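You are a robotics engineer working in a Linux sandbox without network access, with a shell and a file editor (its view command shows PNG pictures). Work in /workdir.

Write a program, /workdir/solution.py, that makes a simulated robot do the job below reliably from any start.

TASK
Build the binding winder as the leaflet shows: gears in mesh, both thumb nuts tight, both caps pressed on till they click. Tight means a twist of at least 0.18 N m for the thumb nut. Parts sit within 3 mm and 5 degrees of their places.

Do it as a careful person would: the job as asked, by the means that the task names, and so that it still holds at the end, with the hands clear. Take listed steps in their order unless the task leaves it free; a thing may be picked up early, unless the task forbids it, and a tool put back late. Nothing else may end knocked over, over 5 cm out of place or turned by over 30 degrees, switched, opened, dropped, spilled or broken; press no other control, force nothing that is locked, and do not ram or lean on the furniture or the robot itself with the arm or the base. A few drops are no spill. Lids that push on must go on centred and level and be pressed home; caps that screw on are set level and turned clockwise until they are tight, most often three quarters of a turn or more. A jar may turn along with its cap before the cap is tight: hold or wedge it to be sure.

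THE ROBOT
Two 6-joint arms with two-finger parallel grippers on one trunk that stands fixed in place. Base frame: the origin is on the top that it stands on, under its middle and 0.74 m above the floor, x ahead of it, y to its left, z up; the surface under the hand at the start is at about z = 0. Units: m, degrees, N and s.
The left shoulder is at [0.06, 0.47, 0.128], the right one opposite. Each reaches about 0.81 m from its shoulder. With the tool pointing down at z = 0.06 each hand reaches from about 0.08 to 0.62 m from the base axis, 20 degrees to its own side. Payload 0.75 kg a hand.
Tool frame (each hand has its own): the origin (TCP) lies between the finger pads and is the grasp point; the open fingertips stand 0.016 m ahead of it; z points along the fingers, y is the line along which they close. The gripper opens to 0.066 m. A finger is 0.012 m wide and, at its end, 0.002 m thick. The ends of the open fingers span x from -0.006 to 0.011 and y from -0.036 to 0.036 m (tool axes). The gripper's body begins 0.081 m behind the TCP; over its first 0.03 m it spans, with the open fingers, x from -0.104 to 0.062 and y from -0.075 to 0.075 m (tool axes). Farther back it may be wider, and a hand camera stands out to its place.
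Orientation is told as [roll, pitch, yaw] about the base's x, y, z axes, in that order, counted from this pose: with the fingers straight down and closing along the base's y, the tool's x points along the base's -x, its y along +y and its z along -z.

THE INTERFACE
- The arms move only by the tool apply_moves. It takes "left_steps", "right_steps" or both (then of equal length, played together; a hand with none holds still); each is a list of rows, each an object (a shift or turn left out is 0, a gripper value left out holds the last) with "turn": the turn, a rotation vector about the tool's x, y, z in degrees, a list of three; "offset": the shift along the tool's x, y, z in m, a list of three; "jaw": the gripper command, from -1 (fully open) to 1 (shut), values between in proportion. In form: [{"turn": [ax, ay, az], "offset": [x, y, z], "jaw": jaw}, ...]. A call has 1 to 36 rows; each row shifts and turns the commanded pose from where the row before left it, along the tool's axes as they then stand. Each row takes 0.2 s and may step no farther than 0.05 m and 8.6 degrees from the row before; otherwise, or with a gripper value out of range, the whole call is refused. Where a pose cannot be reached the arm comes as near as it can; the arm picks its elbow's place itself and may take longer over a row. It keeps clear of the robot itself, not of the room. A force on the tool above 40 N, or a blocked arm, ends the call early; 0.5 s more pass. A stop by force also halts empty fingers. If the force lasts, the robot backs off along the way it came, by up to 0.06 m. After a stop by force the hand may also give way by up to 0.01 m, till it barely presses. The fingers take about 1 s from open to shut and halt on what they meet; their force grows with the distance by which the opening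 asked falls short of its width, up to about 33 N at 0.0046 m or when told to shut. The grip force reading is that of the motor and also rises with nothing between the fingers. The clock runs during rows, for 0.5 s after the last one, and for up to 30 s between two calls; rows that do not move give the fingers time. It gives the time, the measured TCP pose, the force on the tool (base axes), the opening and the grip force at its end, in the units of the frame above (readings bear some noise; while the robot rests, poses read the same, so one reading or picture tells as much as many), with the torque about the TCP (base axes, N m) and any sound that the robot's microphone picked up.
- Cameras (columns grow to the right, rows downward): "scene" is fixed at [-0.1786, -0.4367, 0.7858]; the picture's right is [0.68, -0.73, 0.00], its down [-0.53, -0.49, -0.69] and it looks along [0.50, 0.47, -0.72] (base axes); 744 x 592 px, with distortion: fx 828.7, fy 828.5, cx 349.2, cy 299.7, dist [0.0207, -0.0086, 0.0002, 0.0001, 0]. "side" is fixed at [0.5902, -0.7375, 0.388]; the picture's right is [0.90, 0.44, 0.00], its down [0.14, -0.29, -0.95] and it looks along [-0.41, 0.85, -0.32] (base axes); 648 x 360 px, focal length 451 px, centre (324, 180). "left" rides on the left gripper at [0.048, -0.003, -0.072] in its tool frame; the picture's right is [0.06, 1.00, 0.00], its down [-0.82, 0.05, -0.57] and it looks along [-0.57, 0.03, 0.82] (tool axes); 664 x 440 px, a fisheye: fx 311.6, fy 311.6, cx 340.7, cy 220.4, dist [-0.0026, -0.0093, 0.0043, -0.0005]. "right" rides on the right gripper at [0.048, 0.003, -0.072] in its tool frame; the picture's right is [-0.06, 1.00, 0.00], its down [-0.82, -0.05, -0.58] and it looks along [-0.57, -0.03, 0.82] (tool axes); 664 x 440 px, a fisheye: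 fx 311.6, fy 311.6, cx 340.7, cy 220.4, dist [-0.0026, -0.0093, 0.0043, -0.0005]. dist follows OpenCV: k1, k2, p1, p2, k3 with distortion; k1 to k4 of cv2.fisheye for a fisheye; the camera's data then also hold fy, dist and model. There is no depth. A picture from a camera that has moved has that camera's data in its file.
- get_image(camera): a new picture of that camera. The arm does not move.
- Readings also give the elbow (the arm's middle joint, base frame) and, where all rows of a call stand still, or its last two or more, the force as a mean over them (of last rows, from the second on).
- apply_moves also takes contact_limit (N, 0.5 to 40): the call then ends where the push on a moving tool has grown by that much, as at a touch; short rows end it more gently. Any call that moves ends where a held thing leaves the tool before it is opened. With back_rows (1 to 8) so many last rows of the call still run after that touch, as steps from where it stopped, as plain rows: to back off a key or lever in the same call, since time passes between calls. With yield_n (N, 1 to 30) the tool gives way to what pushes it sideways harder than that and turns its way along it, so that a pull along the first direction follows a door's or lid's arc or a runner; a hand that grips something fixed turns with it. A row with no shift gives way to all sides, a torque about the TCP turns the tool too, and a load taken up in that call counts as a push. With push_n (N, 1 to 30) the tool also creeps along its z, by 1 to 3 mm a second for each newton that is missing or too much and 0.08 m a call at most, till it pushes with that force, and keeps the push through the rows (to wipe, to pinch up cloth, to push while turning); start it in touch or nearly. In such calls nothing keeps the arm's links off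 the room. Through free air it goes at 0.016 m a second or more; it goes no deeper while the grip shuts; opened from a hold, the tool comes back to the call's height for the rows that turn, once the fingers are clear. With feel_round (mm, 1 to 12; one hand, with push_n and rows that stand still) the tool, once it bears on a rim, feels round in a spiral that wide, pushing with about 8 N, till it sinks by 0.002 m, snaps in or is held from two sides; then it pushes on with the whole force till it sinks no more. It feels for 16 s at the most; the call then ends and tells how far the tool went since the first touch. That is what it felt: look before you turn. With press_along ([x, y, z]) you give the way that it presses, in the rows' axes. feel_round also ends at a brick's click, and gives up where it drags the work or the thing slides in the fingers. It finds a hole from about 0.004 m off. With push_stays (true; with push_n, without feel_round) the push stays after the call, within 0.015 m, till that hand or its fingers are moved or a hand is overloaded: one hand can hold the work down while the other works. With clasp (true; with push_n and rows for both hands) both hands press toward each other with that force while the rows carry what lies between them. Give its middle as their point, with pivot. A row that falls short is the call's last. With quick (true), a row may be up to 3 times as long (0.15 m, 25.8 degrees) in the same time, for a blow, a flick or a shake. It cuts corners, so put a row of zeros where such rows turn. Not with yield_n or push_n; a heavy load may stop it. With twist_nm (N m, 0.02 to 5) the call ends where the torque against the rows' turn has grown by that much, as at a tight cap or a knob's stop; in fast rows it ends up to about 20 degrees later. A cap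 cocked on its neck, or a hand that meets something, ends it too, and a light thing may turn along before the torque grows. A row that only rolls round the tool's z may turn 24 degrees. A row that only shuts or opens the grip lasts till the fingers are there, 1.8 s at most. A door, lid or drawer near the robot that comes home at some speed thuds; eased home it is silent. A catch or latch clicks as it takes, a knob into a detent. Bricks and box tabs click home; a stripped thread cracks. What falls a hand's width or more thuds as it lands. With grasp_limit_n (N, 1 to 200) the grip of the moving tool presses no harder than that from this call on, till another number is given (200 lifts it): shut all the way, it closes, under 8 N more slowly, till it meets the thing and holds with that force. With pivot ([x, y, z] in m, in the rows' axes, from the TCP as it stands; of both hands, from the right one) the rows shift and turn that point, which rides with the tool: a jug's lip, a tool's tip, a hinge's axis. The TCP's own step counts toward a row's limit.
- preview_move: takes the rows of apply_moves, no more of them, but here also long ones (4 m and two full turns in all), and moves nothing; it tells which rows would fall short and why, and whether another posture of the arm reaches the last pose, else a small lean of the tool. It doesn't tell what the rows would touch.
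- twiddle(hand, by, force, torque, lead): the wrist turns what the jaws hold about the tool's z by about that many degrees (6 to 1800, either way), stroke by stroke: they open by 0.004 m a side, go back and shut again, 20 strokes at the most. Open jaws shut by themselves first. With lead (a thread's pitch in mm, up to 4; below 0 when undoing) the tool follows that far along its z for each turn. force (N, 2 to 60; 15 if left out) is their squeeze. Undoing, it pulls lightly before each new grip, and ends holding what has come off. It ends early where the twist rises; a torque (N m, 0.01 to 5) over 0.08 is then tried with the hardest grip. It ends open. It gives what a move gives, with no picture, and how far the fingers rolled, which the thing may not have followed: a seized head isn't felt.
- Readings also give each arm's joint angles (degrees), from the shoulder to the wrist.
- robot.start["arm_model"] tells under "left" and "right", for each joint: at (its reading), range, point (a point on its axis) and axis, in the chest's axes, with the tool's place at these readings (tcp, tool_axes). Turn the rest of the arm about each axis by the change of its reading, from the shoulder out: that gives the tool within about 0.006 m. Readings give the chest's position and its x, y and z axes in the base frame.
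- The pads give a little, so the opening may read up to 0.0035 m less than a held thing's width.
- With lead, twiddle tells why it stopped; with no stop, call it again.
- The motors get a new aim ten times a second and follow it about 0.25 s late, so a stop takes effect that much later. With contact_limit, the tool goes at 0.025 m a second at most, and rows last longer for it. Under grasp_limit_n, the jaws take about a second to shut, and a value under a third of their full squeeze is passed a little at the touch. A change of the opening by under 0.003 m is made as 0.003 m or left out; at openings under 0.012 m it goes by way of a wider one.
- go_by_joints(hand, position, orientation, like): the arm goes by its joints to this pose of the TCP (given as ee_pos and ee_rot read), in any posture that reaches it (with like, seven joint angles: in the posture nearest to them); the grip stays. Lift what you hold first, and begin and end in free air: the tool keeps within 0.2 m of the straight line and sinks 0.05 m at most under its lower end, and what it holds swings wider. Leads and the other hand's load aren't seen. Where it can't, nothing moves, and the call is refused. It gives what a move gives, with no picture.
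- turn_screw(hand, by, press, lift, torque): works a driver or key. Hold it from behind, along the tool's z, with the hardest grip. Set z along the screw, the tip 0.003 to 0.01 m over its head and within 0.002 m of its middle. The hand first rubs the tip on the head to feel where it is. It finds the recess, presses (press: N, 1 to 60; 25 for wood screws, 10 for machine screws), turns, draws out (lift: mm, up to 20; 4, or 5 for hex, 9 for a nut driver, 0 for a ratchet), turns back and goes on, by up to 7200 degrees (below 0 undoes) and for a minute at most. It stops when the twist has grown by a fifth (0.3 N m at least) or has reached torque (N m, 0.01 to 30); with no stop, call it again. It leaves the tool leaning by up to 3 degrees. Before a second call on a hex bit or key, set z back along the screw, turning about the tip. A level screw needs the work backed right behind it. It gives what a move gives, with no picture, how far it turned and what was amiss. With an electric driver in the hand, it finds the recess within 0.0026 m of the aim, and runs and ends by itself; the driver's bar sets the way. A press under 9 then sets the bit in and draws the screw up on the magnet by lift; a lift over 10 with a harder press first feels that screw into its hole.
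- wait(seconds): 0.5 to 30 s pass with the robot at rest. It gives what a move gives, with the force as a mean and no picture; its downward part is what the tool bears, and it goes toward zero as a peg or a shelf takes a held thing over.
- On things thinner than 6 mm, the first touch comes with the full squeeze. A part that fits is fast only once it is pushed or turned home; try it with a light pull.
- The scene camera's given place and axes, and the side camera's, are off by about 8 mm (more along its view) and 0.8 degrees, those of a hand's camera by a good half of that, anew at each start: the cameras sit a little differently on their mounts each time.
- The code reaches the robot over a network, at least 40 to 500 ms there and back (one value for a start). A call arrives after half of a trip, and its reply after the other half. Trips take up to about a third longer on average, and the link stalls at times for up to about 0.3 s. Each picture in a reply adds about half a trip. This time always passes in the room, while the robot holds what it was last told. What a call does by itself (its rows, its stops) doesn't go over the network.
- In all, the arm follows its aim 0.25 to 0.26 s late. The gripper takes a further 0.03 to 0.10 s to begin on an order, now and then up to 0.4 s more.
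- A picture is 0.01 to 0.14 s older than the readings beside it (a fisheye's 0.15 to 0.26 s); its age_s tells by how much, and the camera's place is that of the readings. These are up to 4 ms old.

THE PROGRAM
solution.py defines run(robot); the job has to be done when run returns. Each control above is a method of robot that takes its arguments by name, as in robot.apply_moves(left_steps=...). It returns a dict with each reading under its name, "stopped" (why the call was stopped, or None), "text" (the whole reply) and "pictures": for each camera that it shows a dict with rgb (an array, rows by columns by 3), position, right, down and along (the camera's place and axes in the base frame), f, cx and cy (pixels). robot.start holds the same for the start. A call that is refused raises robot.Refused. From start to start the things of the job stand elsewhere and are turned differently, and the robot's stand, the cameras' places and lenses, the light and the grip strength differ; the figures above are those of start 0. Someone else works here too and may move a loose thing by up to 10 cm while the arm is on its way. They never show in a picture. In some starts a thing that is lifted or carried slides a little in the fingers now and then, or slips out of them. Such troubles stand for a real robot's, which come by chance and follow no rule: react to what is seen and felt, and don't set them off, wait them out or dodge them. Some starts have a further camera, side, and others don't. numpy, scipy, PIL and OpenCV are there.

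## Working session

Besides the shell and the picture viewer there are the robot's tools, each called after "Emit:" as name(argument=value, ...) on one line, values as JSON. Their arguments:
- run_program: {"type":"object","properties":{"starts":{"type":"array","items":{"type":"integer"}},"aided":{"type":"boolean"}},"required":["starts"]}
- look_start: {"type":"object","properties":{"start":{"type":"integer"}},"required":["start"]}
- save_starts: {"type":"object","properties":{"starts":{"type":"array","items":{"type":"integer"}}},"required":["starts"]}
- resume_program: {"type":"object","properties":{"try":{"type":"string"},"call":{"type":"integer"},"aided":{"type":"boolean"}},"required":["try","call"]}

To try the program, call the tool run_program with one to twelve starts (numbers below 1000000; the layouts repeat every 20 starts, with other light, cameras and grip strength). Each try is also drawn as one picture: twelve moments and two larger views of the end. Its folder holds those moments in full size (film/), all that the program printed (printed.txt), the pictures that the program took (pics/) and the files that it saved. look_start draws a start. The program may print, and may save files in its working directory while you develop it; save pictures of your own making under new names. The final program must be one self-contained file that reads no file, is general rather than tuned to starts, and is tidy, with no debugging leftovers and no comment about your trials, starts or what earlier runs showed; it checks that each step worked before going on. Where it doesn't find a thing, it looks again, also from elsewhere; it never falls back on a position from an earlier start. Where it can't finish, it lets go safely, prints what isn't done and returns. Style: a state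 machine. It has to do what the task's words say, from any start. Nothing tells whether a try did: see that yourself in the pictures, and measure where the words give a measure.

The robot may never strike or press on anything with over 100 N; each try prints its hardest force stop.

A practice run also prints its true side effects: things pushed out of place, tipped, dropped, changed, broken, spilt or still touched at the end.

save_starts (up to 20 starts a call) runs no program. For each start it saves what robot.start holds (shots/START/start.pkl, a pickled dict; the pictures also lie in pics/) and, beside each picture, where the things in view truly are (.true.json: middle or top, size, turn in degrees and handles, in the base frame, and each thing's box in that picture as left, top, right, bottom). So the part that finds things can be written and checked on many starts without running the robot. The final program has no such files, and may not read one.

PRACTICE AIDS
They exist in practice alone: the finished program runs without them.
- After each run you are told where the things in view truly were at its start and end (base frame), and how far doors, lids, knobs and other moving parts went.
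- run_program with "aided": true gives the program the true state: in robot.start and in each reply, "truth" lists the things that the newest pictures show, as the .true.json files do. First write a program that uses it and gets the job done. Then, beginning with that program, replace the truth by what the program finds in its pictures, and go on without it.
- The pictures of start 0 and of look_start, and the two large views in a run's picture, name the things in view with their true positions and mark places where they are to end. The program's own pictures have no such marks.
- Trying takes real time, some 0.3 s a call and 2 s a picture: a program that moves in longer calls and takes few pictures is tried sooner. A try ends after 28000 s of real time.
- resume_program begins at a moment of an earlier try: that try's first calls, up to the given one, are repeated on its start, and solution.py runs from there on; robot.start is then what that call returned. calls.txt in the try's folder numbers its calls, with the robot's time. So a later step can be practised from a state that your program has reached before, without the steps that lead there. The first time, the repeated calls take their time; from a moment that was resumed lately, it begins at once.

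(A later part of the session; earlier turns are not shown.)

```bash
cd /workdir; wc -l src/*.py dv/*.py dev.py; cat build.sh; cat src/10_geometry.py src/20_shapes.py
```

```text
   157 src/10_geometry.py
   188 src/20_shapes.py
   188 src/30_view.py
    99 src/40_parts.py
   114 src/50_kinematics.py
   230 src/55_arm.py
   201 src/60_scene.py
   146 src/65_kit.py
   185 src/67_search.py
   139 src/70_plan.py
   242 src/80_skills.py
   193 src/90_job.py
     9 dv/dbg.py
     6 dv/h.py
    66 dv/mock.py
    35 dv/plan_test.py
    25 dv/rec.py
    40 dv/seed.py
    57 dv/x1.py
    13 dv/x2.py
    38 dv/x3.py
    65 dev.py
  2436 total
#!/bin/bash
# usage: build.sh [extra dev files...]
cd /workdir; cat src/*.py "$@" > solution.py; python3 -m py_compile solution.py && wc -l solution.py
import itertools
import typing

import cv2
import numpy as np
from scipy.spatial.transform import Rotation

MM = 0.001
DEG = np.pi / 180
X, Y, UP = np.eye(3)
FINGERS_DOWN = np.diag([-1.0, 1.0, -1.0])


class Trouble(Exception):
    """A step did not work; the job looks at the state of things and goes on from there."""


class Stopped(Trouble):
    """The robot ended a move early."""


# ---------------------------------------------------------------- geometry
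# Poses are 4 x 4 matrices. Most of these helpers also take stacks of them.

def pose(rot=np.eye(3), pos=(0, 0, 0)):
    T = np.zeros(np.broadcast_shapes(np.shape(rot)[:-2], np.shape(pos)[:-1]) + (4, 4))
    T[..., :3, :3], T[..., :3, 3], T[..., 3, 3] = rot, pos, 1.0
    return T


def shift(pos):
    return pose(pos=pos)


def inv(T):
    back = np.swapaxes(T[..., :3, :3], -1, -2)
    return pose(back, -(back @ T[..., :3, 3:])[..., 0])


def apply(T, points):
    """Moves a set of points by a pose, or by each pose of a stack."""
    offset = T[..., None, :3, 3] if np.ndim(points) > 1 else T[..., :3, 3]
    return np.asarray(points) @ np.swapaxes(T[..., :3, :3], -1, -2) + offset


def turn(vector):
    vector = np.asarray(vector, float)
    angle = norm(vector)[..., None, None] + 1e-12
    skew = np.cross(np.eye(3), vector[..., None, :]) / angle
    return np.eye(3) + np.sin(angle) * skew + (1 - np.cos(angle)) * skew @ skew


def turn_of(rot):
    return Rotation.from_matrix(rot.reshape(-1, 3, 3)).as_rotvec().reshape(rot.shape[:-1])


def spin(axis, angle):
    return pose(turn(np.asarray(angle)[..., None] * axis))


def nudge(x):
    """The pose of a six-vector: a rotation vector, then a shift."""
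    return pose(turn(x[..., :3]), x[..., 3:6])


def nudge_of(T):
    return np.concatenate([turn_of(T[..., :3, :3]), T[..., :3, 3]], -1)


def adjoint(T):
    """Carries a small six-vector from the frame T into the frame that T is given in."""
    rot = T[:3, :3]
    return np.block([[rot, 0 * rot], [np.cross(np.eye(3), T[:3, 3]) @ rot, rot]])


def between(A, B, share):
    """Poses on the straight way from A to B."""
    share = np.asarray(share)[..., None]
    return pose(A[:3, :3] @ turn(share * turn_of(A[:3, :3].T @ B[:3, :3])), A[:3, 3] + share * (B - A)[:3, 3])


def eased(steps):
    """Shares of a way that start and end slowly and never rise by more than one step."""
    count = int(np.ceil(1.7 * steps + 1e-6))
    share = np.arange(1, count + 1) / count
    return share - 0.7 * np.sin(2 * np.pi * share) / (2 * np.pi)


def upright(pos=(0, 0, 0), yaw=0.0):
    return shift(pos) @ spin(UP, yaw)


def frame(axes, pos):
    """The pose whose axes come nearest to three rounded ones."""
    u, _, v = np.linalg.svd(np.transpose(axes))
    return pose(u @ v, pos)


def yaw_of(T):
    return np.arctan2(T[..., 1, 0] - T[..., 0, 1], T[..., 0, 0] + T[..., 1, 1])


def tilt_of(T):
    return np.arccos(np.clip(T[..., 2, 2], -1, 1))


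def wrap(angle, period=2 * np.pi):
    return (angle + period / 2) % period - period / 2


def norm(v):
    return np.sqrt(dot(v, v))


def unit(v):
    return v / (norm(v)[..., None] + 1e-12)


def dot(a, b):
    return np.einsum("...i,...i", a, b)


def angle_about(axis, a, b):
    """The turn about an axis that takes a towards b."""
    return np.arctan2(dot(axis, np.cross(a, b)), dot(a, b) - dot(a, axis) * dot(b, axis))


def lattice(*axes):
    return np.array(list(itertools.product(*axes)), float)


def span(half, step):
    """Evenly spaced values from -half to half, with zero among them."""
    count = int(half / step + 1e-9)
    return step * np.arange(-count, count + 1)


def circle(radius, count=16):
    return apply(spin(UP, np.arange(count) * 2 * np.pi / count), X * radius)


def ramp(value, zero, one):
    return np.clip((value - zero) / (one - zero), 0, 1)


def spreads(angles, shifts):
    """A six-vector of degrees and mm."""
    return np.r_[np.broadcast_to(angles, 3) * DEG, np.broadcast_to(shifts, 3) * MM]


def stiffness(angles, shifts):
    """The information matrix of a pose known to so many degrees and mm."""
    return np.diag(spreads(angles, shifts) ** -2.0)



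def say(*words): pass
# ---------------------------------------------------------------- shapes
# A thing is a stack of upright prisms. Their dimensions are given in mm.

class Prism:
    """An outline drawn up from z0 to z1, with rims rounded by `fillet`."""

    def __init__(self, z0, z1, at=(0, 0), fillet=0.0, hole=False, rims="tbs"):
        self.z0, self.z1, self.fillet = z0 * MM, z1 * MM, fillet * MM
        self.at = np.array([at[0], at[1], 0.0]) * MM
        self.hole = hole
        self.rims = "t" if hole and rims else rims

    def trace(self, starts, ends, counts):
        """Samples the straight sides of an anticlockwise outline."""
        points, normals = [], []
        for a, b, n in zip(starts, ends, counts):
            points.append(a + (b - a) * (np.arange(n)[:, None] + 0.5) / n)
            normals.append(np.tile(unit(np.array([b[1] - a[1], a[0] - b[0]])), (n, 1)))
        self.points = np.pad(np.vstack(points), ((0, 0), (0, 1))) + self.at
        self.normals = np.pad(np.vstack(normals), ((0, 0), (0, 1)))

    def upright_edges(self, eye):
        return np.zeros((0, 3)), np.zeros((0, 3))

    def inside(self, xy, slack):
        return self.outside(xy) < -slack

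    def distance(self, points):
        aside = self.outside((points - self.at)[..., :2])
        above = np.maximum(points[..., 2] - self.z1, self.z0 - points[..., 2])
        return np.hypot(np.maximum(aside, 0), np.maximum(above, 0)) + np.minimum(np.maximum(aside, above), 0)

    def edges(self, eye):
        """Points on the edges that face the eye: place, tangent, way out, and whether on the outline."""
        out = []
        side = -self.normals if self.hole else self.normals
        along = np.cross(UP, side)
        for rim, z, way in (("t", self.z1, 1.0), ("b", self.z0, -1.0)):
            if rim not in self.rims and rim.upper() not in self.rims:
                continue
            core = self.points - self.fillet * side + UP * (z - way * self.fillet)
            faces = dot(side, eye - core) > 0
            grazing = unit(np.cross(along, eye - core))
            grazing *= np.sign(dot(grazing, side + way * UP))[:, None]
            outline = ~faces if rim == "t" else faces
            bulge = np.where(outline[:, None], grazing, (side + UP) * np.sqrt(0.5))
            keep = outline | (rim == "t" and rim in self.rims)
            way_out = np.where(outline[:, None], grazing, side - UP)
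            out.append((core + self.fillet * bulge, along, way_out, outline, keep))
        if "s" in self.rims:
            feet, way_out = self.upright_edges(eye)
            n = 6
            heights = np.linspace(self.z0 + self.fillet, self.z1 - self.fillet, n + 2)[1:-1]
            points = (feet[:, None] + heights[:, None] * UP).reshape(-1, 3)
            yes = np.ones(len(points), bool)
            out.append((points, np.tile(UP, (len(points), 1)), np.repeat(way_out, n, 0), yes, yes))
        return out

    def crossed(self, points, eye):
        """Which of the points have this prism between them and the eye."""
        rise = eye[2] - points[:, 2]
        rise = np.where(np.abs(rise) < 1e-6, 1e-6, rise)
        slack = 0.25 * MM + 0.3 * self.fillet
        a = np.clip((self.z0 + slack - points[:, 2]) / rise, 0, 1)
        b = np.clip((self.z1 - slack - points[:, 2]) / rise, 0, 1)
        step = (eye - points)[:, :2]
        start = (points - self.at)[:, :2]
        nearest = -dot(start, step) / (dot(step, step) + 1e-12)
        low, high = np.minimum(a, b), np.maximum(a, b)
        gap = norm(start + np.clip(nearest, low, high)[:, None] * step)
        hit = (high > low) & (gap < self.reach - slack)
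        if not isinstance(self, Disc) and hit.any():
            share = low[hit, None] + (high - low)[hit, None] * np.linspace(0, 1, 9)
            hit[hit] = self.inside(start[hit, None] + share[..., None] * step[hit, None], slack).any(1)
        return hit


class Disc(Prism):
    def __init__(self, diameter, z0, z1, count=None, **kw):
        super().__init__(z0, z1, **kw)
        self.reach = diameter * MM / 2
        angles = np.linspace(0, 2 * np.pi, count or int(np.clip(2 * diameter, 16, 72)), endpoint=False)
        self.normals = np.c_[np.cos(angles), np.sin(angles), 0 * angles]
        self.points = self.at + self.reach * self.normals

    def outside(self, xy):
        return norm(xy) - self.reach

    def upright_edges(self, eye):
        away = (eye - self.at)[:2]
        spread = np.arccos(min(1.0, self.reach / (norm(away) + 1e-9)))
        angles = np.arctan2(away[1], away[0]) + np.array([-spread, spread])
        way_out = np.c_[np.cos(angles), np.sin(angles), 0 * angles]
        return self.at + self.reach * way_out, way_out


class Block(Prism):
    def __init__(self, length, width, z0, z1, counts=None, **kw):
        super().__init__(z0, z1, **kw)
        self.half = np.array([length, width]) * MM / 2
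        self.reach = norm(self.half)
        self.corners = np.array([[-1, -1], [1, -1], [1, 1], [-1, 1]]) * self.half
        counts = counts or [int(np.clip(size / 2, 5, 70)) for size in (length, width)]
        self.trace(self.corners, np.roll(self.corners, -1, 0), list(counts) * 2)

    def outside(self, xy):
        beyond = np.abs(xy) - self.half
        return norm(np.maximum(beyond, 0)) + np.minimum(beyond.max(-1), 0)

    def upright_edges(self, eye):
        feet = np.pad(self.corners, ((0, 0), (0, 1)))
        way_out = unit(np.cross(UP, eye - self.at - feet))
        return feet + self.at, way_out * np.sign(dot(way_out, feet))[:, None]


class Teeth(Prism):
    """A toothed wheel; `flank` holds radius and half width at a tooth's root, middle and tip."""

    def __init__(self, number, flank, z0, z1, **kw):
        super().__init__(z0, z1, **kw)
        self.pitch = 2 * np.pi / number
        self.flank = np.reshape(flank, (3, 2)) * MM
        self.reach = self.flank[2, 0]
        tooth = np.vstack([self.flank * (1, -1), self.flank[::-1]])
        corners = np.vstack([tooth @ turn(UP * self.pitch * k)[:2, :2].T for k in range(number)])
        self.trace(corners, np.roll(corners, -1, 0), [1] * len(corners))

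    def outside(self, xy):
        return norm(xy) - self.reach

    def inside(self, xy, slack):
        angle, radius = wrap(np.arctan2(xy[..., 1], xy[..., 0]), self.pitch), norm(xy)
        width = np.interp(radius * np.cos(angle), *self.flank.T, left=1.0, right=0.0)
        return radius * np.abs(np.sin(angle)) < width - slack


class Edges:
    """Points on edges with their tangents, outward ways, kinds and weights."""
    STEP, LINE, DARK = 0, 1, 2

    def __init__(self, points, along, out, kind=0, weight=1.0):
        self.points, self.along, self.out = points, along, out
        self.kind = np.broadcast_to(kind, len(points))
        self.weight = np.broadcast_to(weight, len(points))

    def __len__(self):
        return len(self.points)

    def __getitem__(self, keep):
        return Edges(self.points[keep], self.along[keep], self.out[keep], self.kind[keep], self.weight[keep])

    def moved(self, T):
        rot = T[:3, :3].T
        return Edges(apply(T, self.points), self.along @ rot, self.out @ rot, self.kind, self.weight)

    @staticmethod
    def join(groups):
        return Edges(*(np.concatenate([getattr(g, name) for g in groups])
                       for name in ("points", "along", "out", "kind", "weight")))


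class Solid:
    def __init__(self, *prisms):
        self.prisms = prisms
        self.height = max(p.z1 for p in prisms)
        self.reach = max(norm(p.at) + p.reach for p in prisms)

    def distance(self, points):
        return np.min([prism.distance(points) for prism in self.prisms if not prism.hole], 0)

    def hides(self, points, eye):
        hidden = np.zeros(len(points), bool)
        for prism in self.prisms:
            if not prism.hole:
                hidden |= prism.crossed(points, eye)
        return hidden

    def all_edges(self, eye):
        parts = [part for prism in self.prisms for part in prism.edges(eye)]
        points, along, out, outline, keep = (np.concatenate(column) for column in zip(*parts))
        return Edges(points, along, out, Edges.STEP, np.where(outline, 1.0, 0.6)), keep

    def edges(self, eye):
        edges, keep = self.all_edges(eye)
        edges = edges[keep]
        return edges[~self.hides(edges.points, eye)]
```

```bash
cd /workdir; cat src/30_view.py src/40_parts.py src/50_kinematics.py
```

```text
# ---------------------------------------------------------------- pictures

class View:
    """One picture with its lens and with the camera's pose in the base frame."""

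    def __init__(self, picture):
        self.rgb = cv2.GaussianBlur(np.asarray(picture["rgb"], np.float32), (0, 0), 0.6)
        self.focal = np.array([picture["f"], picture.get("fy", picture["f"])])
        self.centre = np.array([picture["cx"], picture["cy"]])
        self.fisheye = picture.get("model") == "fisheye"
        self.dist = np.asarray(picture.get("dist", np.zeros(5)), float)
        self.pose = frame([picture["right"], picture["down"], picture["along"]], picture["position"])
        rows, columns = np.indices(self.rgb.shape[:2])
        self.clear = np.zeros(self.rgb.shape[:2], bool)
        self.clear[3:-3, 3:-3] = True
        if self.fisheye:
            self.clear &= np.hypot(columns - self.centre[0], rows - self.centre[1]) < 1.05 * self.focal[0]
        self.free = self.clear.copy()
        self.oriented = False
        self.cast = np.ones(3, np.float32)
        self.cache = {}

    def stretch(self, angle):
        k, a = self.dist, angle * angle
        return 1 + a * (k[0] + a * (k[1] + a * (k[2] + a * k[3])))

    def project(self, points):
        """Pixels of points that are given in the camera's frame."""
        xy, z = points[..., :2], points[..., 2]
        if self.fisheye:
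            radius = norm(xy) + 1e-12
            angle = np.minimum(np.arctan2(radius, z), 1.6)
            return self.centre + self.focal * xy * (angle * self.stretch(angle) / radius)[..., None]
        xy = xy / np.maximum(z, 1e-3)[..., None]
        square = np.minimum(dot(xy, xy), 1.0)[..., None]
        return self.centre + self.focal * xy * (1 + square * (self.dist[0] + square * self.dist[1]))

    def pixels(self, points):
        """Pixels of points that are given in the base frame."""
        return self.project(apply(inv(self.pose), points))

    def rays(self, pixels):
        """Lines of sight in the camera's frame."""
        xy = (np.asarray(pixels, float) - self.centre) / self.focal
        bent = norm(xy) + 1e-12
        angle = bent
        for _ in range(4):
            angle = bent / (self.stretch(angle) if self.fisheye else
                            1 + angle ** 2 * (self.dist[0] + angle ** 2 * self.dist[1]))
        angle = angle if self.fisheye else np.arctan(angle)
        return np.concatenate([xy * (np.sin(angle) / bent)[..., None], np.cos(angle)[..., None]], -1)

    def on_level(self, pixels, z):
        """Where the lines of sight meet the level z."""
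        rays = self.rays(pixels) @ self.pose[:3, :3].T
        return self.pose[:3, 3] + rays * ((z - self.pose[2, 3]) / np.minimum(rays[..., 2], -1e-3))[..., None]

    @staticmethod
    def sample(image, pixels):
        flat = np.float32(pixels).reshape(-1, 2)
        padded = np.pad(flat, ((0, -len(flat) % 256 + 256), (0, 0))).reshape(-1, 256, 2)
        values = cv2.remap(image, padded, None, cv2.INTER_LINEAR, borderMode=cv2.BORDER_REPLICATE)
        return values.reshape((-1,) + image.shape[2:])[:len(flat)].reshape(pixels.shape[:-1] + image.shape[2:])

    @staticmethod
    def within(mask, pixels):
        column = np.clip(np.rint(pixels[..., 0]), 0, mask.shape[1] - 1).astype(int)
        row = np.clip(np.rint(pixels[..., 1]), 0, mask.shape[0] - 1).astype(int)
        return mask[row, column]

    def trace(self, edges):
        """Pixels and outward unit normals of edges that are given in the camera's frame."""
        pixels = self.project(edges.points)
        along = unit(self.project(edges.points + 1e-4 * edges.along) - pixels)
        normals = along[..., ::-1] * (1, -1)
        flip = dot(normals, self.project(edges.points + 1e-4 * edges.out) - pixels) < 0
        return pixels, np.where(flip[..., None], -normals, normals)

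    def slopes(self, blur):
        """The colours' slopes along columns and rows, scaled so that a step gives its height."""
        if blur not in self.cache:
            smooth = cv2.GaussianBlur(np.log(self.rgb + 25), (0, 0), blur) * (0.3 * blur)
            self.cache[blur] = [cv2.Sobel(smooth, -1, 1, 0), cv2.Sobel(smooth, -1, 0, 1)]
        return self.cache[blur]

    def edginess(self):
        if "edges" not in self.cache:
            across, down = self.slopes(1)
            self.cache["edges"] = cv2.GaussianBlur(np.tanh(np.hypot(norm(across), norm(down)) / 0.25), (0, 0), 1.0)
        return self.cache["edges"]

    def paint(self, name):
        """How much each pixel looks like a paint, from 0 to 1."""
        if name not in self.cache:
            red, green, blue = np.moveaxis(self.rgb / self.cast + 8, 2, 0)
            light = green / np.percentile(green[self.free], 70)
            tint = np.maximum(np.abs(np.log(red / green)), np.abs(np.log(blue / green)))
            tests = {"red": (ramp(red / green, 1.4, 1.7), ramp(blue / green, 0.6, 0.8)),
                     "yellow": (ramp(blue / green, 0.68, 0.5), ramp(red / green, 1.65, 1.45)),
                     "green": (ramp(green / red, 1.15, 1.35), ramp(green / blue, 1.0, 1.15)),
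                     "black": (ramp(light, 0.75, 0.55), ramp(tint, 0.45, 0.3)),
                     "white": (ramp(light, 0.5, 0.7), ramp(tint, 0.33, 0.2))}[name]
            self.cache[name] = np.float32(np.minimum(*tests))
        return self.cache[name]

    def match(self, edges, poses, blur):
        """Scores a model's edges at each of many poses, all near the first, in the camera's frame."""
        normals = self.trace(edges.moved(poses[0]))[1]
        pixels = self.project(apply(poses, edges.points))
        across, down = (self.sample(slope, pixels) for slope in self.slopes(blur))
        step = across * normals[:, :1] + down * normals[:, 1:]
        askew = norm(across * normals[:, 1:] - down * normals[:, :1])
        height = np.where(edges.kind == Edges.DARK, step.mean(2) * 1.7, norm(step)) - askew
        seen = self.within(self.free, pixels) * edges.weight
        return (np.tanh(height / 0.4) * seen).sum(1) / (seen.sum(1) + 0.15 * len(edges) + 1e-9)

    def probe(self, pixels, normals, kind, reach):
        """Looks across each edge; gives the offsets and merits of the best few marks on that line."""
        step = 0.5 if reach <= 8 else 1.0
        offsets = np.arange(-reach - 4 * step, reach + 4.1 * step, step)
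        line = pixels[:, None] + offsets[:, None] * normals[:, None]
        aside = (normals[:, ::-1] * (1, -1))[:, None]
        profile = sum(self.sample(self.rgb, line + k * aside) for k in (-1, 0, 1)) / 3 + 25
        profile /= profile.mean((1, 2), keepdims=True)
        slope = (profile[:, 4:-2] - profile[:, 2:-4]) / (2 * step)
        grey = profile.mean(2)
        dip = np.minimum(grey[:, :-6], grey[:, 6:]) * 0.5 + (grey[:, :-6] + grey[:, 6:]) * 0.25 - grey[:, 3:-3]
        strength = np.choose(kind[:, None], [norm(slope) / 0.06, dip / 0.012, slope.mean(2) / 0.04])
        left, middle, right = strength[:, :-2], strength[:, 1:-1], strength[:, 2:]
        peak = np.where((middle > left) & (middle >= right) & (middle > 0.25), middle, 0.0)
        peak[(kind[:, None] == Edges.LINE) & (peak > 12)] = 0.0
        best = np.argsort(-peak, 1)[:, :4]
        left, middle, right, peak = (np.take_along_axis(a, best, 1) for a in (left, middle, right, peak))
        fine = 0.5 * (left - right) / np.minimum(left + right - 2 * middle, -1e-9)
        return offsets[4:-4][best] + step * np.clip(fine, -1, 1), peak ** 2 / (1 + peak ** 2) * (1 + peak) ** 0.25


class Fit:
    """A pose found by laying a model's edges on the pictures' edges."""

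    def __init__(self, sights, start, prior, reaches=(8, 4, 2), centre=None):
        """`sights` pairs each view with the camera's pose and with a function that gives the model's edges for
        an eye. The pose is drawn towards `centre` as hard as the information matrix `prior` says."""
        self.pose = start
        centre = start if centre is None else centre
        for reach in reaches:
            marks = [self.collect(view, camera, source, reach) for view, camera, source in sights]
            for scale in np.geomspace(0.7 * reach, max(0.25 * reach, 0.6), 5):
                self.information, push = prior.copy(), prior @ nudge_of(inv(self.pose) @ centre)
                for mark in marks:
                    slope, miss, weight = self.compare(*mark, scale)[:3]
                    weight = weight / max(0.8, 0.5 * scale) ** 2
                    self.information += (slope * weight[:, None]).T @ slope
                    push += slope.T @ (weight * miss)
                self.pose = self.pose @ nudge(np.linalg.solve(self.information, push))
        _, self.miss, _, self.merit = map(np.concatenate, zip(*(self.compare(*mark, 0.8) for mark in marks)))
        self.edges = Edges.join([mark[2] for mark in marks])
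        self.hits = (np.abs(self.miss) < 1.0) & (self.merit > 0.15)
        self.count = len(self.hits)
        self.share = self.hits.sum() / max(self.count, 1)

    def collect(self, view, camera, source, reach):
        relative = inv(camera) @ self.pose
        edges = source(inv(relative)[:3, 3])
        pixels, normals = view.trace(edges.moved(relative))
        keep = view.within(view.free, pixels)
        edges, pixels, normals = edges[keep], pixels[keep], normals[keep]
        offsets, merits = view.probe(pixels, normals, edges.kind, reach)
        return view, camera, edges, normals, dot(pixels, normals)[:, None] + offsets, merits

    def compare(self, view, camera, edges, normals, marks, merits, scale):
        relative = inv(camera) @ self.pose
        points = apply(relative, edges.points)
        place = dot(view.project(points), normals)
        misses = marks - place[:, None]
        best = np.argmax(merits / (1 + (misses / scale) ** 2), 1)[:, None]
        miss, merit = (np.take_along_axis(a, best, 1)[:, 0] for a in (misses, merits))
        weight = edges.weight * np.minimum(merit, 1.0) / (1 + (miss / scale) ** 2) ** 2
        shift = np.stack([dot(view.project(points + 1e-5 * axis), normals) - place
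                          for axis in relative[:3, :3].T], 1) / 1e-5
        return np.c_[np.cross(edges.points, shift), shift], miss, weight, merit

    def spread(self, point=(0, 0, 0)):
        """How unsure the place of one of the model's points is."""
        lever = np.c_[np.cross(np.eye(3), point).T, np.eye(3)]
        return np.sqrt(np.trace(lever @ np.linalg.solve(self.information, lever.T)))



# ---------------------------------------------------------------- the kit, the board and the hand

AXLES = {"large gear": -51.5, "middle gear": 9.0, "small gear": 51.5}
STUDS = (-125.0, 125.0)


def pin(diameter, z0, z1, at):
    """A steel pin with a chamfered tip."""
    return (Disc(diameter, z0, z1 - 1, at=at, rims="s"), Disc(diameter - 2, z1 - 1, z1, at=at, count=10, rims="t"))


def tall_gear(teeth, hub_top, square_top, peg, peg_top):
    return Solid(teeth, Disc(19.6, 10, hub_top, count=32, fillet=0.5),
                 Block(10, 10, hub_top, square_top - 2, counts=(4, 4)),
                 Block(8.2, 8.2, square_top - 2, square_top, counts=(3, 3), rims="T"),
                 Disc(peg, square_top, peg_top, count=12, fillet=0.8, rims="Ts"))


BOARD = Solid(Block(320, 760, 0, 12, counts=(30, 70), rims="t"))
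BASE = Solid(Block(88.6, 288.4, 2, 18, fillet=2, rims="Tb", counts=(20, 50)),
             *(part for y, top in zip(AXLES.values(), (40.2, 46.2, 40.2)) for part in pin(7.8, 18, top, (0, y))),
             *(Disc(17.9, 18, 40.1, at=(0, y), count=20, rims="ts") for y in STUDS),
             *(part for y in STUDS for part in pin(6, 40.1, 58.1, (0, y))))
PLATE = Solid(Block(40, 280.1, 0, 8.2, fillet=0.5, rims="Tb", counts=(10, 45)),
              *(Disc(size, 0, 8.2, at=(0, y), count=count, hole=True) for size, y, count in
                ((7.1, -125, 12), (21.7, -51.5, 24), (9.1, 8.8, 14), (21.7, 51.5, 24), (7.1, 125, 12))))
LARGE_GEAR = tall_gear(Teeth(24, (32.43, 2.72, 35.96, 1.98, 38.61, 0.88), 0, 10, rims="tb"),
                       31.5, 45.3, 3.9, 52)
SMALL_GEAR = tall_gear(Teeth(12, (14.28, 2.7, 17.96, 1.96, 20.48, 0.86), 0, 10, rims="tb"),
                       31.2, 55.3, 5.95, 62)
MIDDLE_GEAR = Solid(Teeth(16, (20.31, 2.68, 23.97, 2.0, 26.63, 0.93), 0, 10, rims="tb"),
                    Disc(20, 10, 20.9, count=32, fillet=0.5), Disc(8.3, 0, 20.9, count=16, hole=True))
REEL = Solid(Disc(56.1, 0, 2.05, count=48, rims="tb"), Disc(50.8, 2.05, 21.6, count=48, rims="bs"),
             Disc(56.1, 21.6, 23.66, count=48, rims="tb"),
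             Block(10.67, 10.67, 0, 23.66, counts=(6, 6), hole=True))
CRANK = Solid(Disc(25.7, 0, 13.4, count=32, fillet=0.6),
              Block(10.6, 10.6, 0, 13.4, counts=(5, 5), hole=True),
              Block(41.4, 13, 0.3, 7.6, at=(30.7, 0), counts=(14, 5), fillet=0.5),
              Disc(17.8, 7.6, 40.8, at=(43.9, 0), count=24, fillet=5.4, rims="Tbs"))
NUT = Solid(Disc(25.9, 0, 15.5, count=40, fillet=0.94))
CRANK_CAP = Solid(Disc(18.6, 0, 12.8, count=40, fillet=1.3))
REEL_CAP = Solid(Disc(27.7, 0, 12.9, count=40, fillet=1.2))
STICKS = Solid(*(Block(64, 9, -12, 0, at=(0, y)) for y in (-85, 85)))
LEAFLET = Solid(Block(315, 500, -30, 0, at=(157.5, 0), rims=""))
LEAFLET_SLOPE = 57 * DEG
TRUNK_RADIUS = 60 * MM


def grid_lines():
    """The board's printed grid, sampled between its crossings."""
    groups = []
    for along, across, length, width in ((X, Y, 150, 370), (Y, X, 370, 150)):
        lines, marks = span(width, 20), span(length, 20)
        spots = lattice(np.r_[marks - 7, marks + 7], lines) * MM
        points = spots[:, :1] * along + spots[:, 1:] * across + UP * BOARD.height
        groups.append(Edges(points, np.tile(along, (len(points), 1)), np.tile(across, (len(points), 1)), Edges.LINE, 0.5))
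    return Edges.join(groups)


GRID = grid_lines()

# A finger's edges in the tool's frame, y counted from its pad: two ends, the way out, samples.
FINGER_EDGES = (((-1.65, 0.2, 13.86), (-10.77, 2.71, -10.89), (-1, -1, 0), 16),
                ((-11.68, 2.95, -13.44), (-20.19, 5.27, -36.94), (-1, -1, 0), 14),
                ((7.99, 0.1, 15.51), (0.5, 0.0, 15.31), (0, -1, 1), 10),
                ((9.06, 3.07, 13.0), (18.41, 23.65, -33.98), (1, 0, 0), 28),
                ((7.9, 5.82, -33.12), (9.82, 6.97, -43.42), (-1, 0, 0), 10),
                ((12.19, 7.04, -45.81), (17.92, 7.7, -51.87), (-1, 0, -1), 10),
                ((16.0, 7.76, -56.16), (6.01, 7.88, -56.07), (0, 0, 1), 12),
                ((-3.7, 13.89, -17.21), (-9.84, 21.18, -34.84), (1, 1, 0), 12))
FINGER_OUTLINE = np.array([[-32, 6, -60], [-21, 4, -37], [-2.6, -0.3, 16], [9, -0.3, 16], [10, 2.5, 16], [21, 25, -36],
                           [28, 26, -44], [31, 30, -49], [31, 120, -49], [0, 120, -75], [-32, 60, -75]]) * MM
FINGERTIP = np.array([3.0, 0.0, 15.5]) * MM
WIDE_OPEN = 66 * MM


def both_fingers(points, gap):
    return [(points + Y * gap / 2) * (1, side, 1) for side in (-1, 1)]


def finger_edges(gap):
    groups = []
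    for a, b, out, count in FINGER_EDGES:
        lines = np.linspace(a, b, count) * MM
        for points, way in zip(both_fingers(lines, gap), both_fingers(np.tile(out, (count, 1)), 0)):
            groups.append(Edges(points, np.tile(unit(points[1] - points[0]), (count, 1)), unit(way), Edges.DARK))
    return Edges.join(groups)


def hand_points(gap):
    """Points on the fingers, the gripper's body and its cameras, for keeping them clear of things."""
    tip, root = np.array([[[-2, 0, 15.5], [9, 0, 15.5], [9, 3, 15.5], [-2, 3, 15.5]],
                          [[-24, 6, -45], [21, 6, -45], [21, 30, -45], [-24, 30, -45]]]) * MM
    finger = np.linspace(tip, root, 9).reshape(-1, 3)
    body = np.vstack([lattice(span(30, 30), span(75, 25), (-65, -100)), lattice((45, 62), span(15, 15), (-62, -90)),
                      lattice((-104, -70), span(28, 28), (-85, -140)), lattice(span(35, 35), span(35, 35), (-200,))])
    return np.vstack(both_fingers(finger, gap) + [body * MM])


# ---------------------------------------------------------------- kinematics

class Chain:
    """One arm's geometry: waist, shoulder, elbow and three wrist joints whose axes meet."""
    USED = [0, 1, 3, 4, 5, 6]

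    def __init__(self, model, chest):
        self.at = np.radians(model["at"])[self.USED]
        self.range = np.radians(model["range"])[self.USED]
        self.points = apply(chest, np.array(model["point"])[self.USED])
        self.axes = unit(np.array(model["axis"])[self.USED]) @ chest[:3, :3].T
        self.tool = chest @ frame(model["tool_axes"], model["tcp"])
        self.wrist = apply(inv(self.tool), self.points[4])

    def joint(self, index, change):
        rot = turn(change[..., None] * self.axes[index])
        return pose(rot, self.points[index] - rot @ self.points[index])

    def links(self, q):
        """How each link has moved from where the model has it."""
        moves = [self.joint(index, q[..., index] - self.at[index]) for index in range(6)]
        return list(itertools.accumulate(moves, np.matmul))

    def forward(self, q):
        return self.links(q)[5] @ self.tool

    def inverse(self, T):
        """The joint angles for a tool pose, elbow up; not numbers where it is out of reach."""
        axes, shoulder, elbow, wrist = self.axes, *self.points[[1, 2, 4]]
        goal = apply(T, self.wrist) - shoulder
        waist = angle_about(axes[0], wrist - shoulder, goal)
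        goal = (turn(-waist[..., None] * axes[0]) @ goal[..., None])[..., 0]
        upper, fore = elbow - shoulder, wrist - elbow
        bend = angle_about(axes[2], upper, fore)
        cosine = (dot(goal, goal) - upper @ upper - fore @ fore) / (2 * norm(upper) * norm(fore))
        fold = np.sign(bend) * np.arccos(np.clip(cosine, -1, 1)) - bend
        lift = angle_about(axes[1], upper + turn(fold[..., None] * axes[2]) @ fore, goal)
        arm = self.joint(0, waist) @ self.joint(1, lift) @ self.joint(2, fold)
        rest = (inv(arm) @ T @ inv(self.tool))[..., :3, :3]
        pointing = rest @ axes[5]
        crook = angle_about(axes[4], axes[3], axes[5])
        pitch = np.sign(crook) * np.arccos(np.clip(pointing @ axes[3], -1, 1)) - crook
        twist = angle_about(axes[3], turn(pitch[..., None] * axes[4]) @ axes[5], pointing)
        rest = inv(self.joint(3, twist) @ self.joint(4, pitch))[..., :3, :3] @ rest
        roll = angle_about(axes[5], axes[4], rest @ axes[4])
        q = wrap(self.at + np.stack([waist, lift, fold, twist, pitch, roll], -1))
        return np.where(np.abs(cosine[..., None]) < 1, q, np.nan)

    def room(self, q):
        """The least angle between any joint and the end of its range."""
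        return np.nan_to_num(np.minimum(q - self.range[:, 0], self.range[:, 1] - q).min(-1), nan=-1.0)


class Calibration:
    """Where the hand truly is for given joint readings, learnt from what its camera sees.

    The unknowns are the joints' offsets, the place of the arm's foot and that of the hand on its flange."""
    NOISE = spreads(0.12, 0.35)

    def __init__(self, chain):
        self.chain = chain
        self.x = np.zeros(18)
        self.prior = np.diag(np.r_[np.full(6, 3 * DEG), spreads((0.5, 0.5, 6), (30, 30, 3)), spreads(0.5, 2)] ** -2.0)
        self.information = self.prior
        self.sightings = []
        self.local = np.eye(4)

    def model(self, q, x):
        return nudge(x[..., 6:12]) @ self.chain.forward(q + x[..., :6]) @ nudge(x[..., 12:])

    def tool(self, q):
        return self.model(q, self.x) @ self.local

    def joints(self, T):
        flange = inv(nudge(self.x[6:12])) @ T @ inv(nudge(self.x[12:]) @ self.local)
        return self.chain.inverse(flange) - self.x[:6]

    def slopes(self, q):
        varied = self.model(q[..., None, :], self.x + 1e-5 * np.eye(18))
        return np.swapaxes(nudge_of(inv(self.model(q, self.x))[..., None, :, :] @ varied), -1, -2) / 1e-5

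    def doubt(self, q):
        """The covariance of the tool's pose, in its own frame."""
        slopes = self.slopes(q)
        return slopes @ np.linalg.solve(self.information, slopes.T) + np.diag((2 * self.NOISE) ** 2)

    def learn(self, q, tool, covariance):
        weight = np.linalg.inv(covariance + np.diag(self.NOISE ** 2))
        self.sightings = self.sightings[:8] + self.sightings[8:][-30:] + [(q, tool, weight)]
        self.solve()

    def solve(self):
        q, tools, weights = map(np.array, zip(*self.sightings))
        trust = np.ones(len(q))
        for sweep in range(5):
            misses, slopes = nudge_of(inv(self.model(q, self.x)) @ tools), self.slopes(q)
            if sweep > 1:
                trust = 1 / (1 + np.einsum("ni,nij,nj->n", misses, weights, misses) / 15)
            pulls = np.swapaxes(slopes, 1, 2) @ weights * trust[:, None, None]
            self.information = self.prior + (pulls @ slopes).sum(0)
            push = np.einsum("nij,nj->i", pulls, misses) - self.prior @ self.x
            self.x = self.x + np.linalg.solve(self.information, push)

    def pin(self, q, tool):
        """Makes the model agree exactly with the newest sighting."""
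        self.local = inv(self.model(q, self.x)) @ tool

    def rebase(self, change):
        self.sightings = [(q, change @ tool, weight) for q, tool, weight in self.sightings]
        self.x[6:12] = nudge_of(change @ nudge(self.x[6:12]))
        self.solve()
        self.local = np.eye(4)
```

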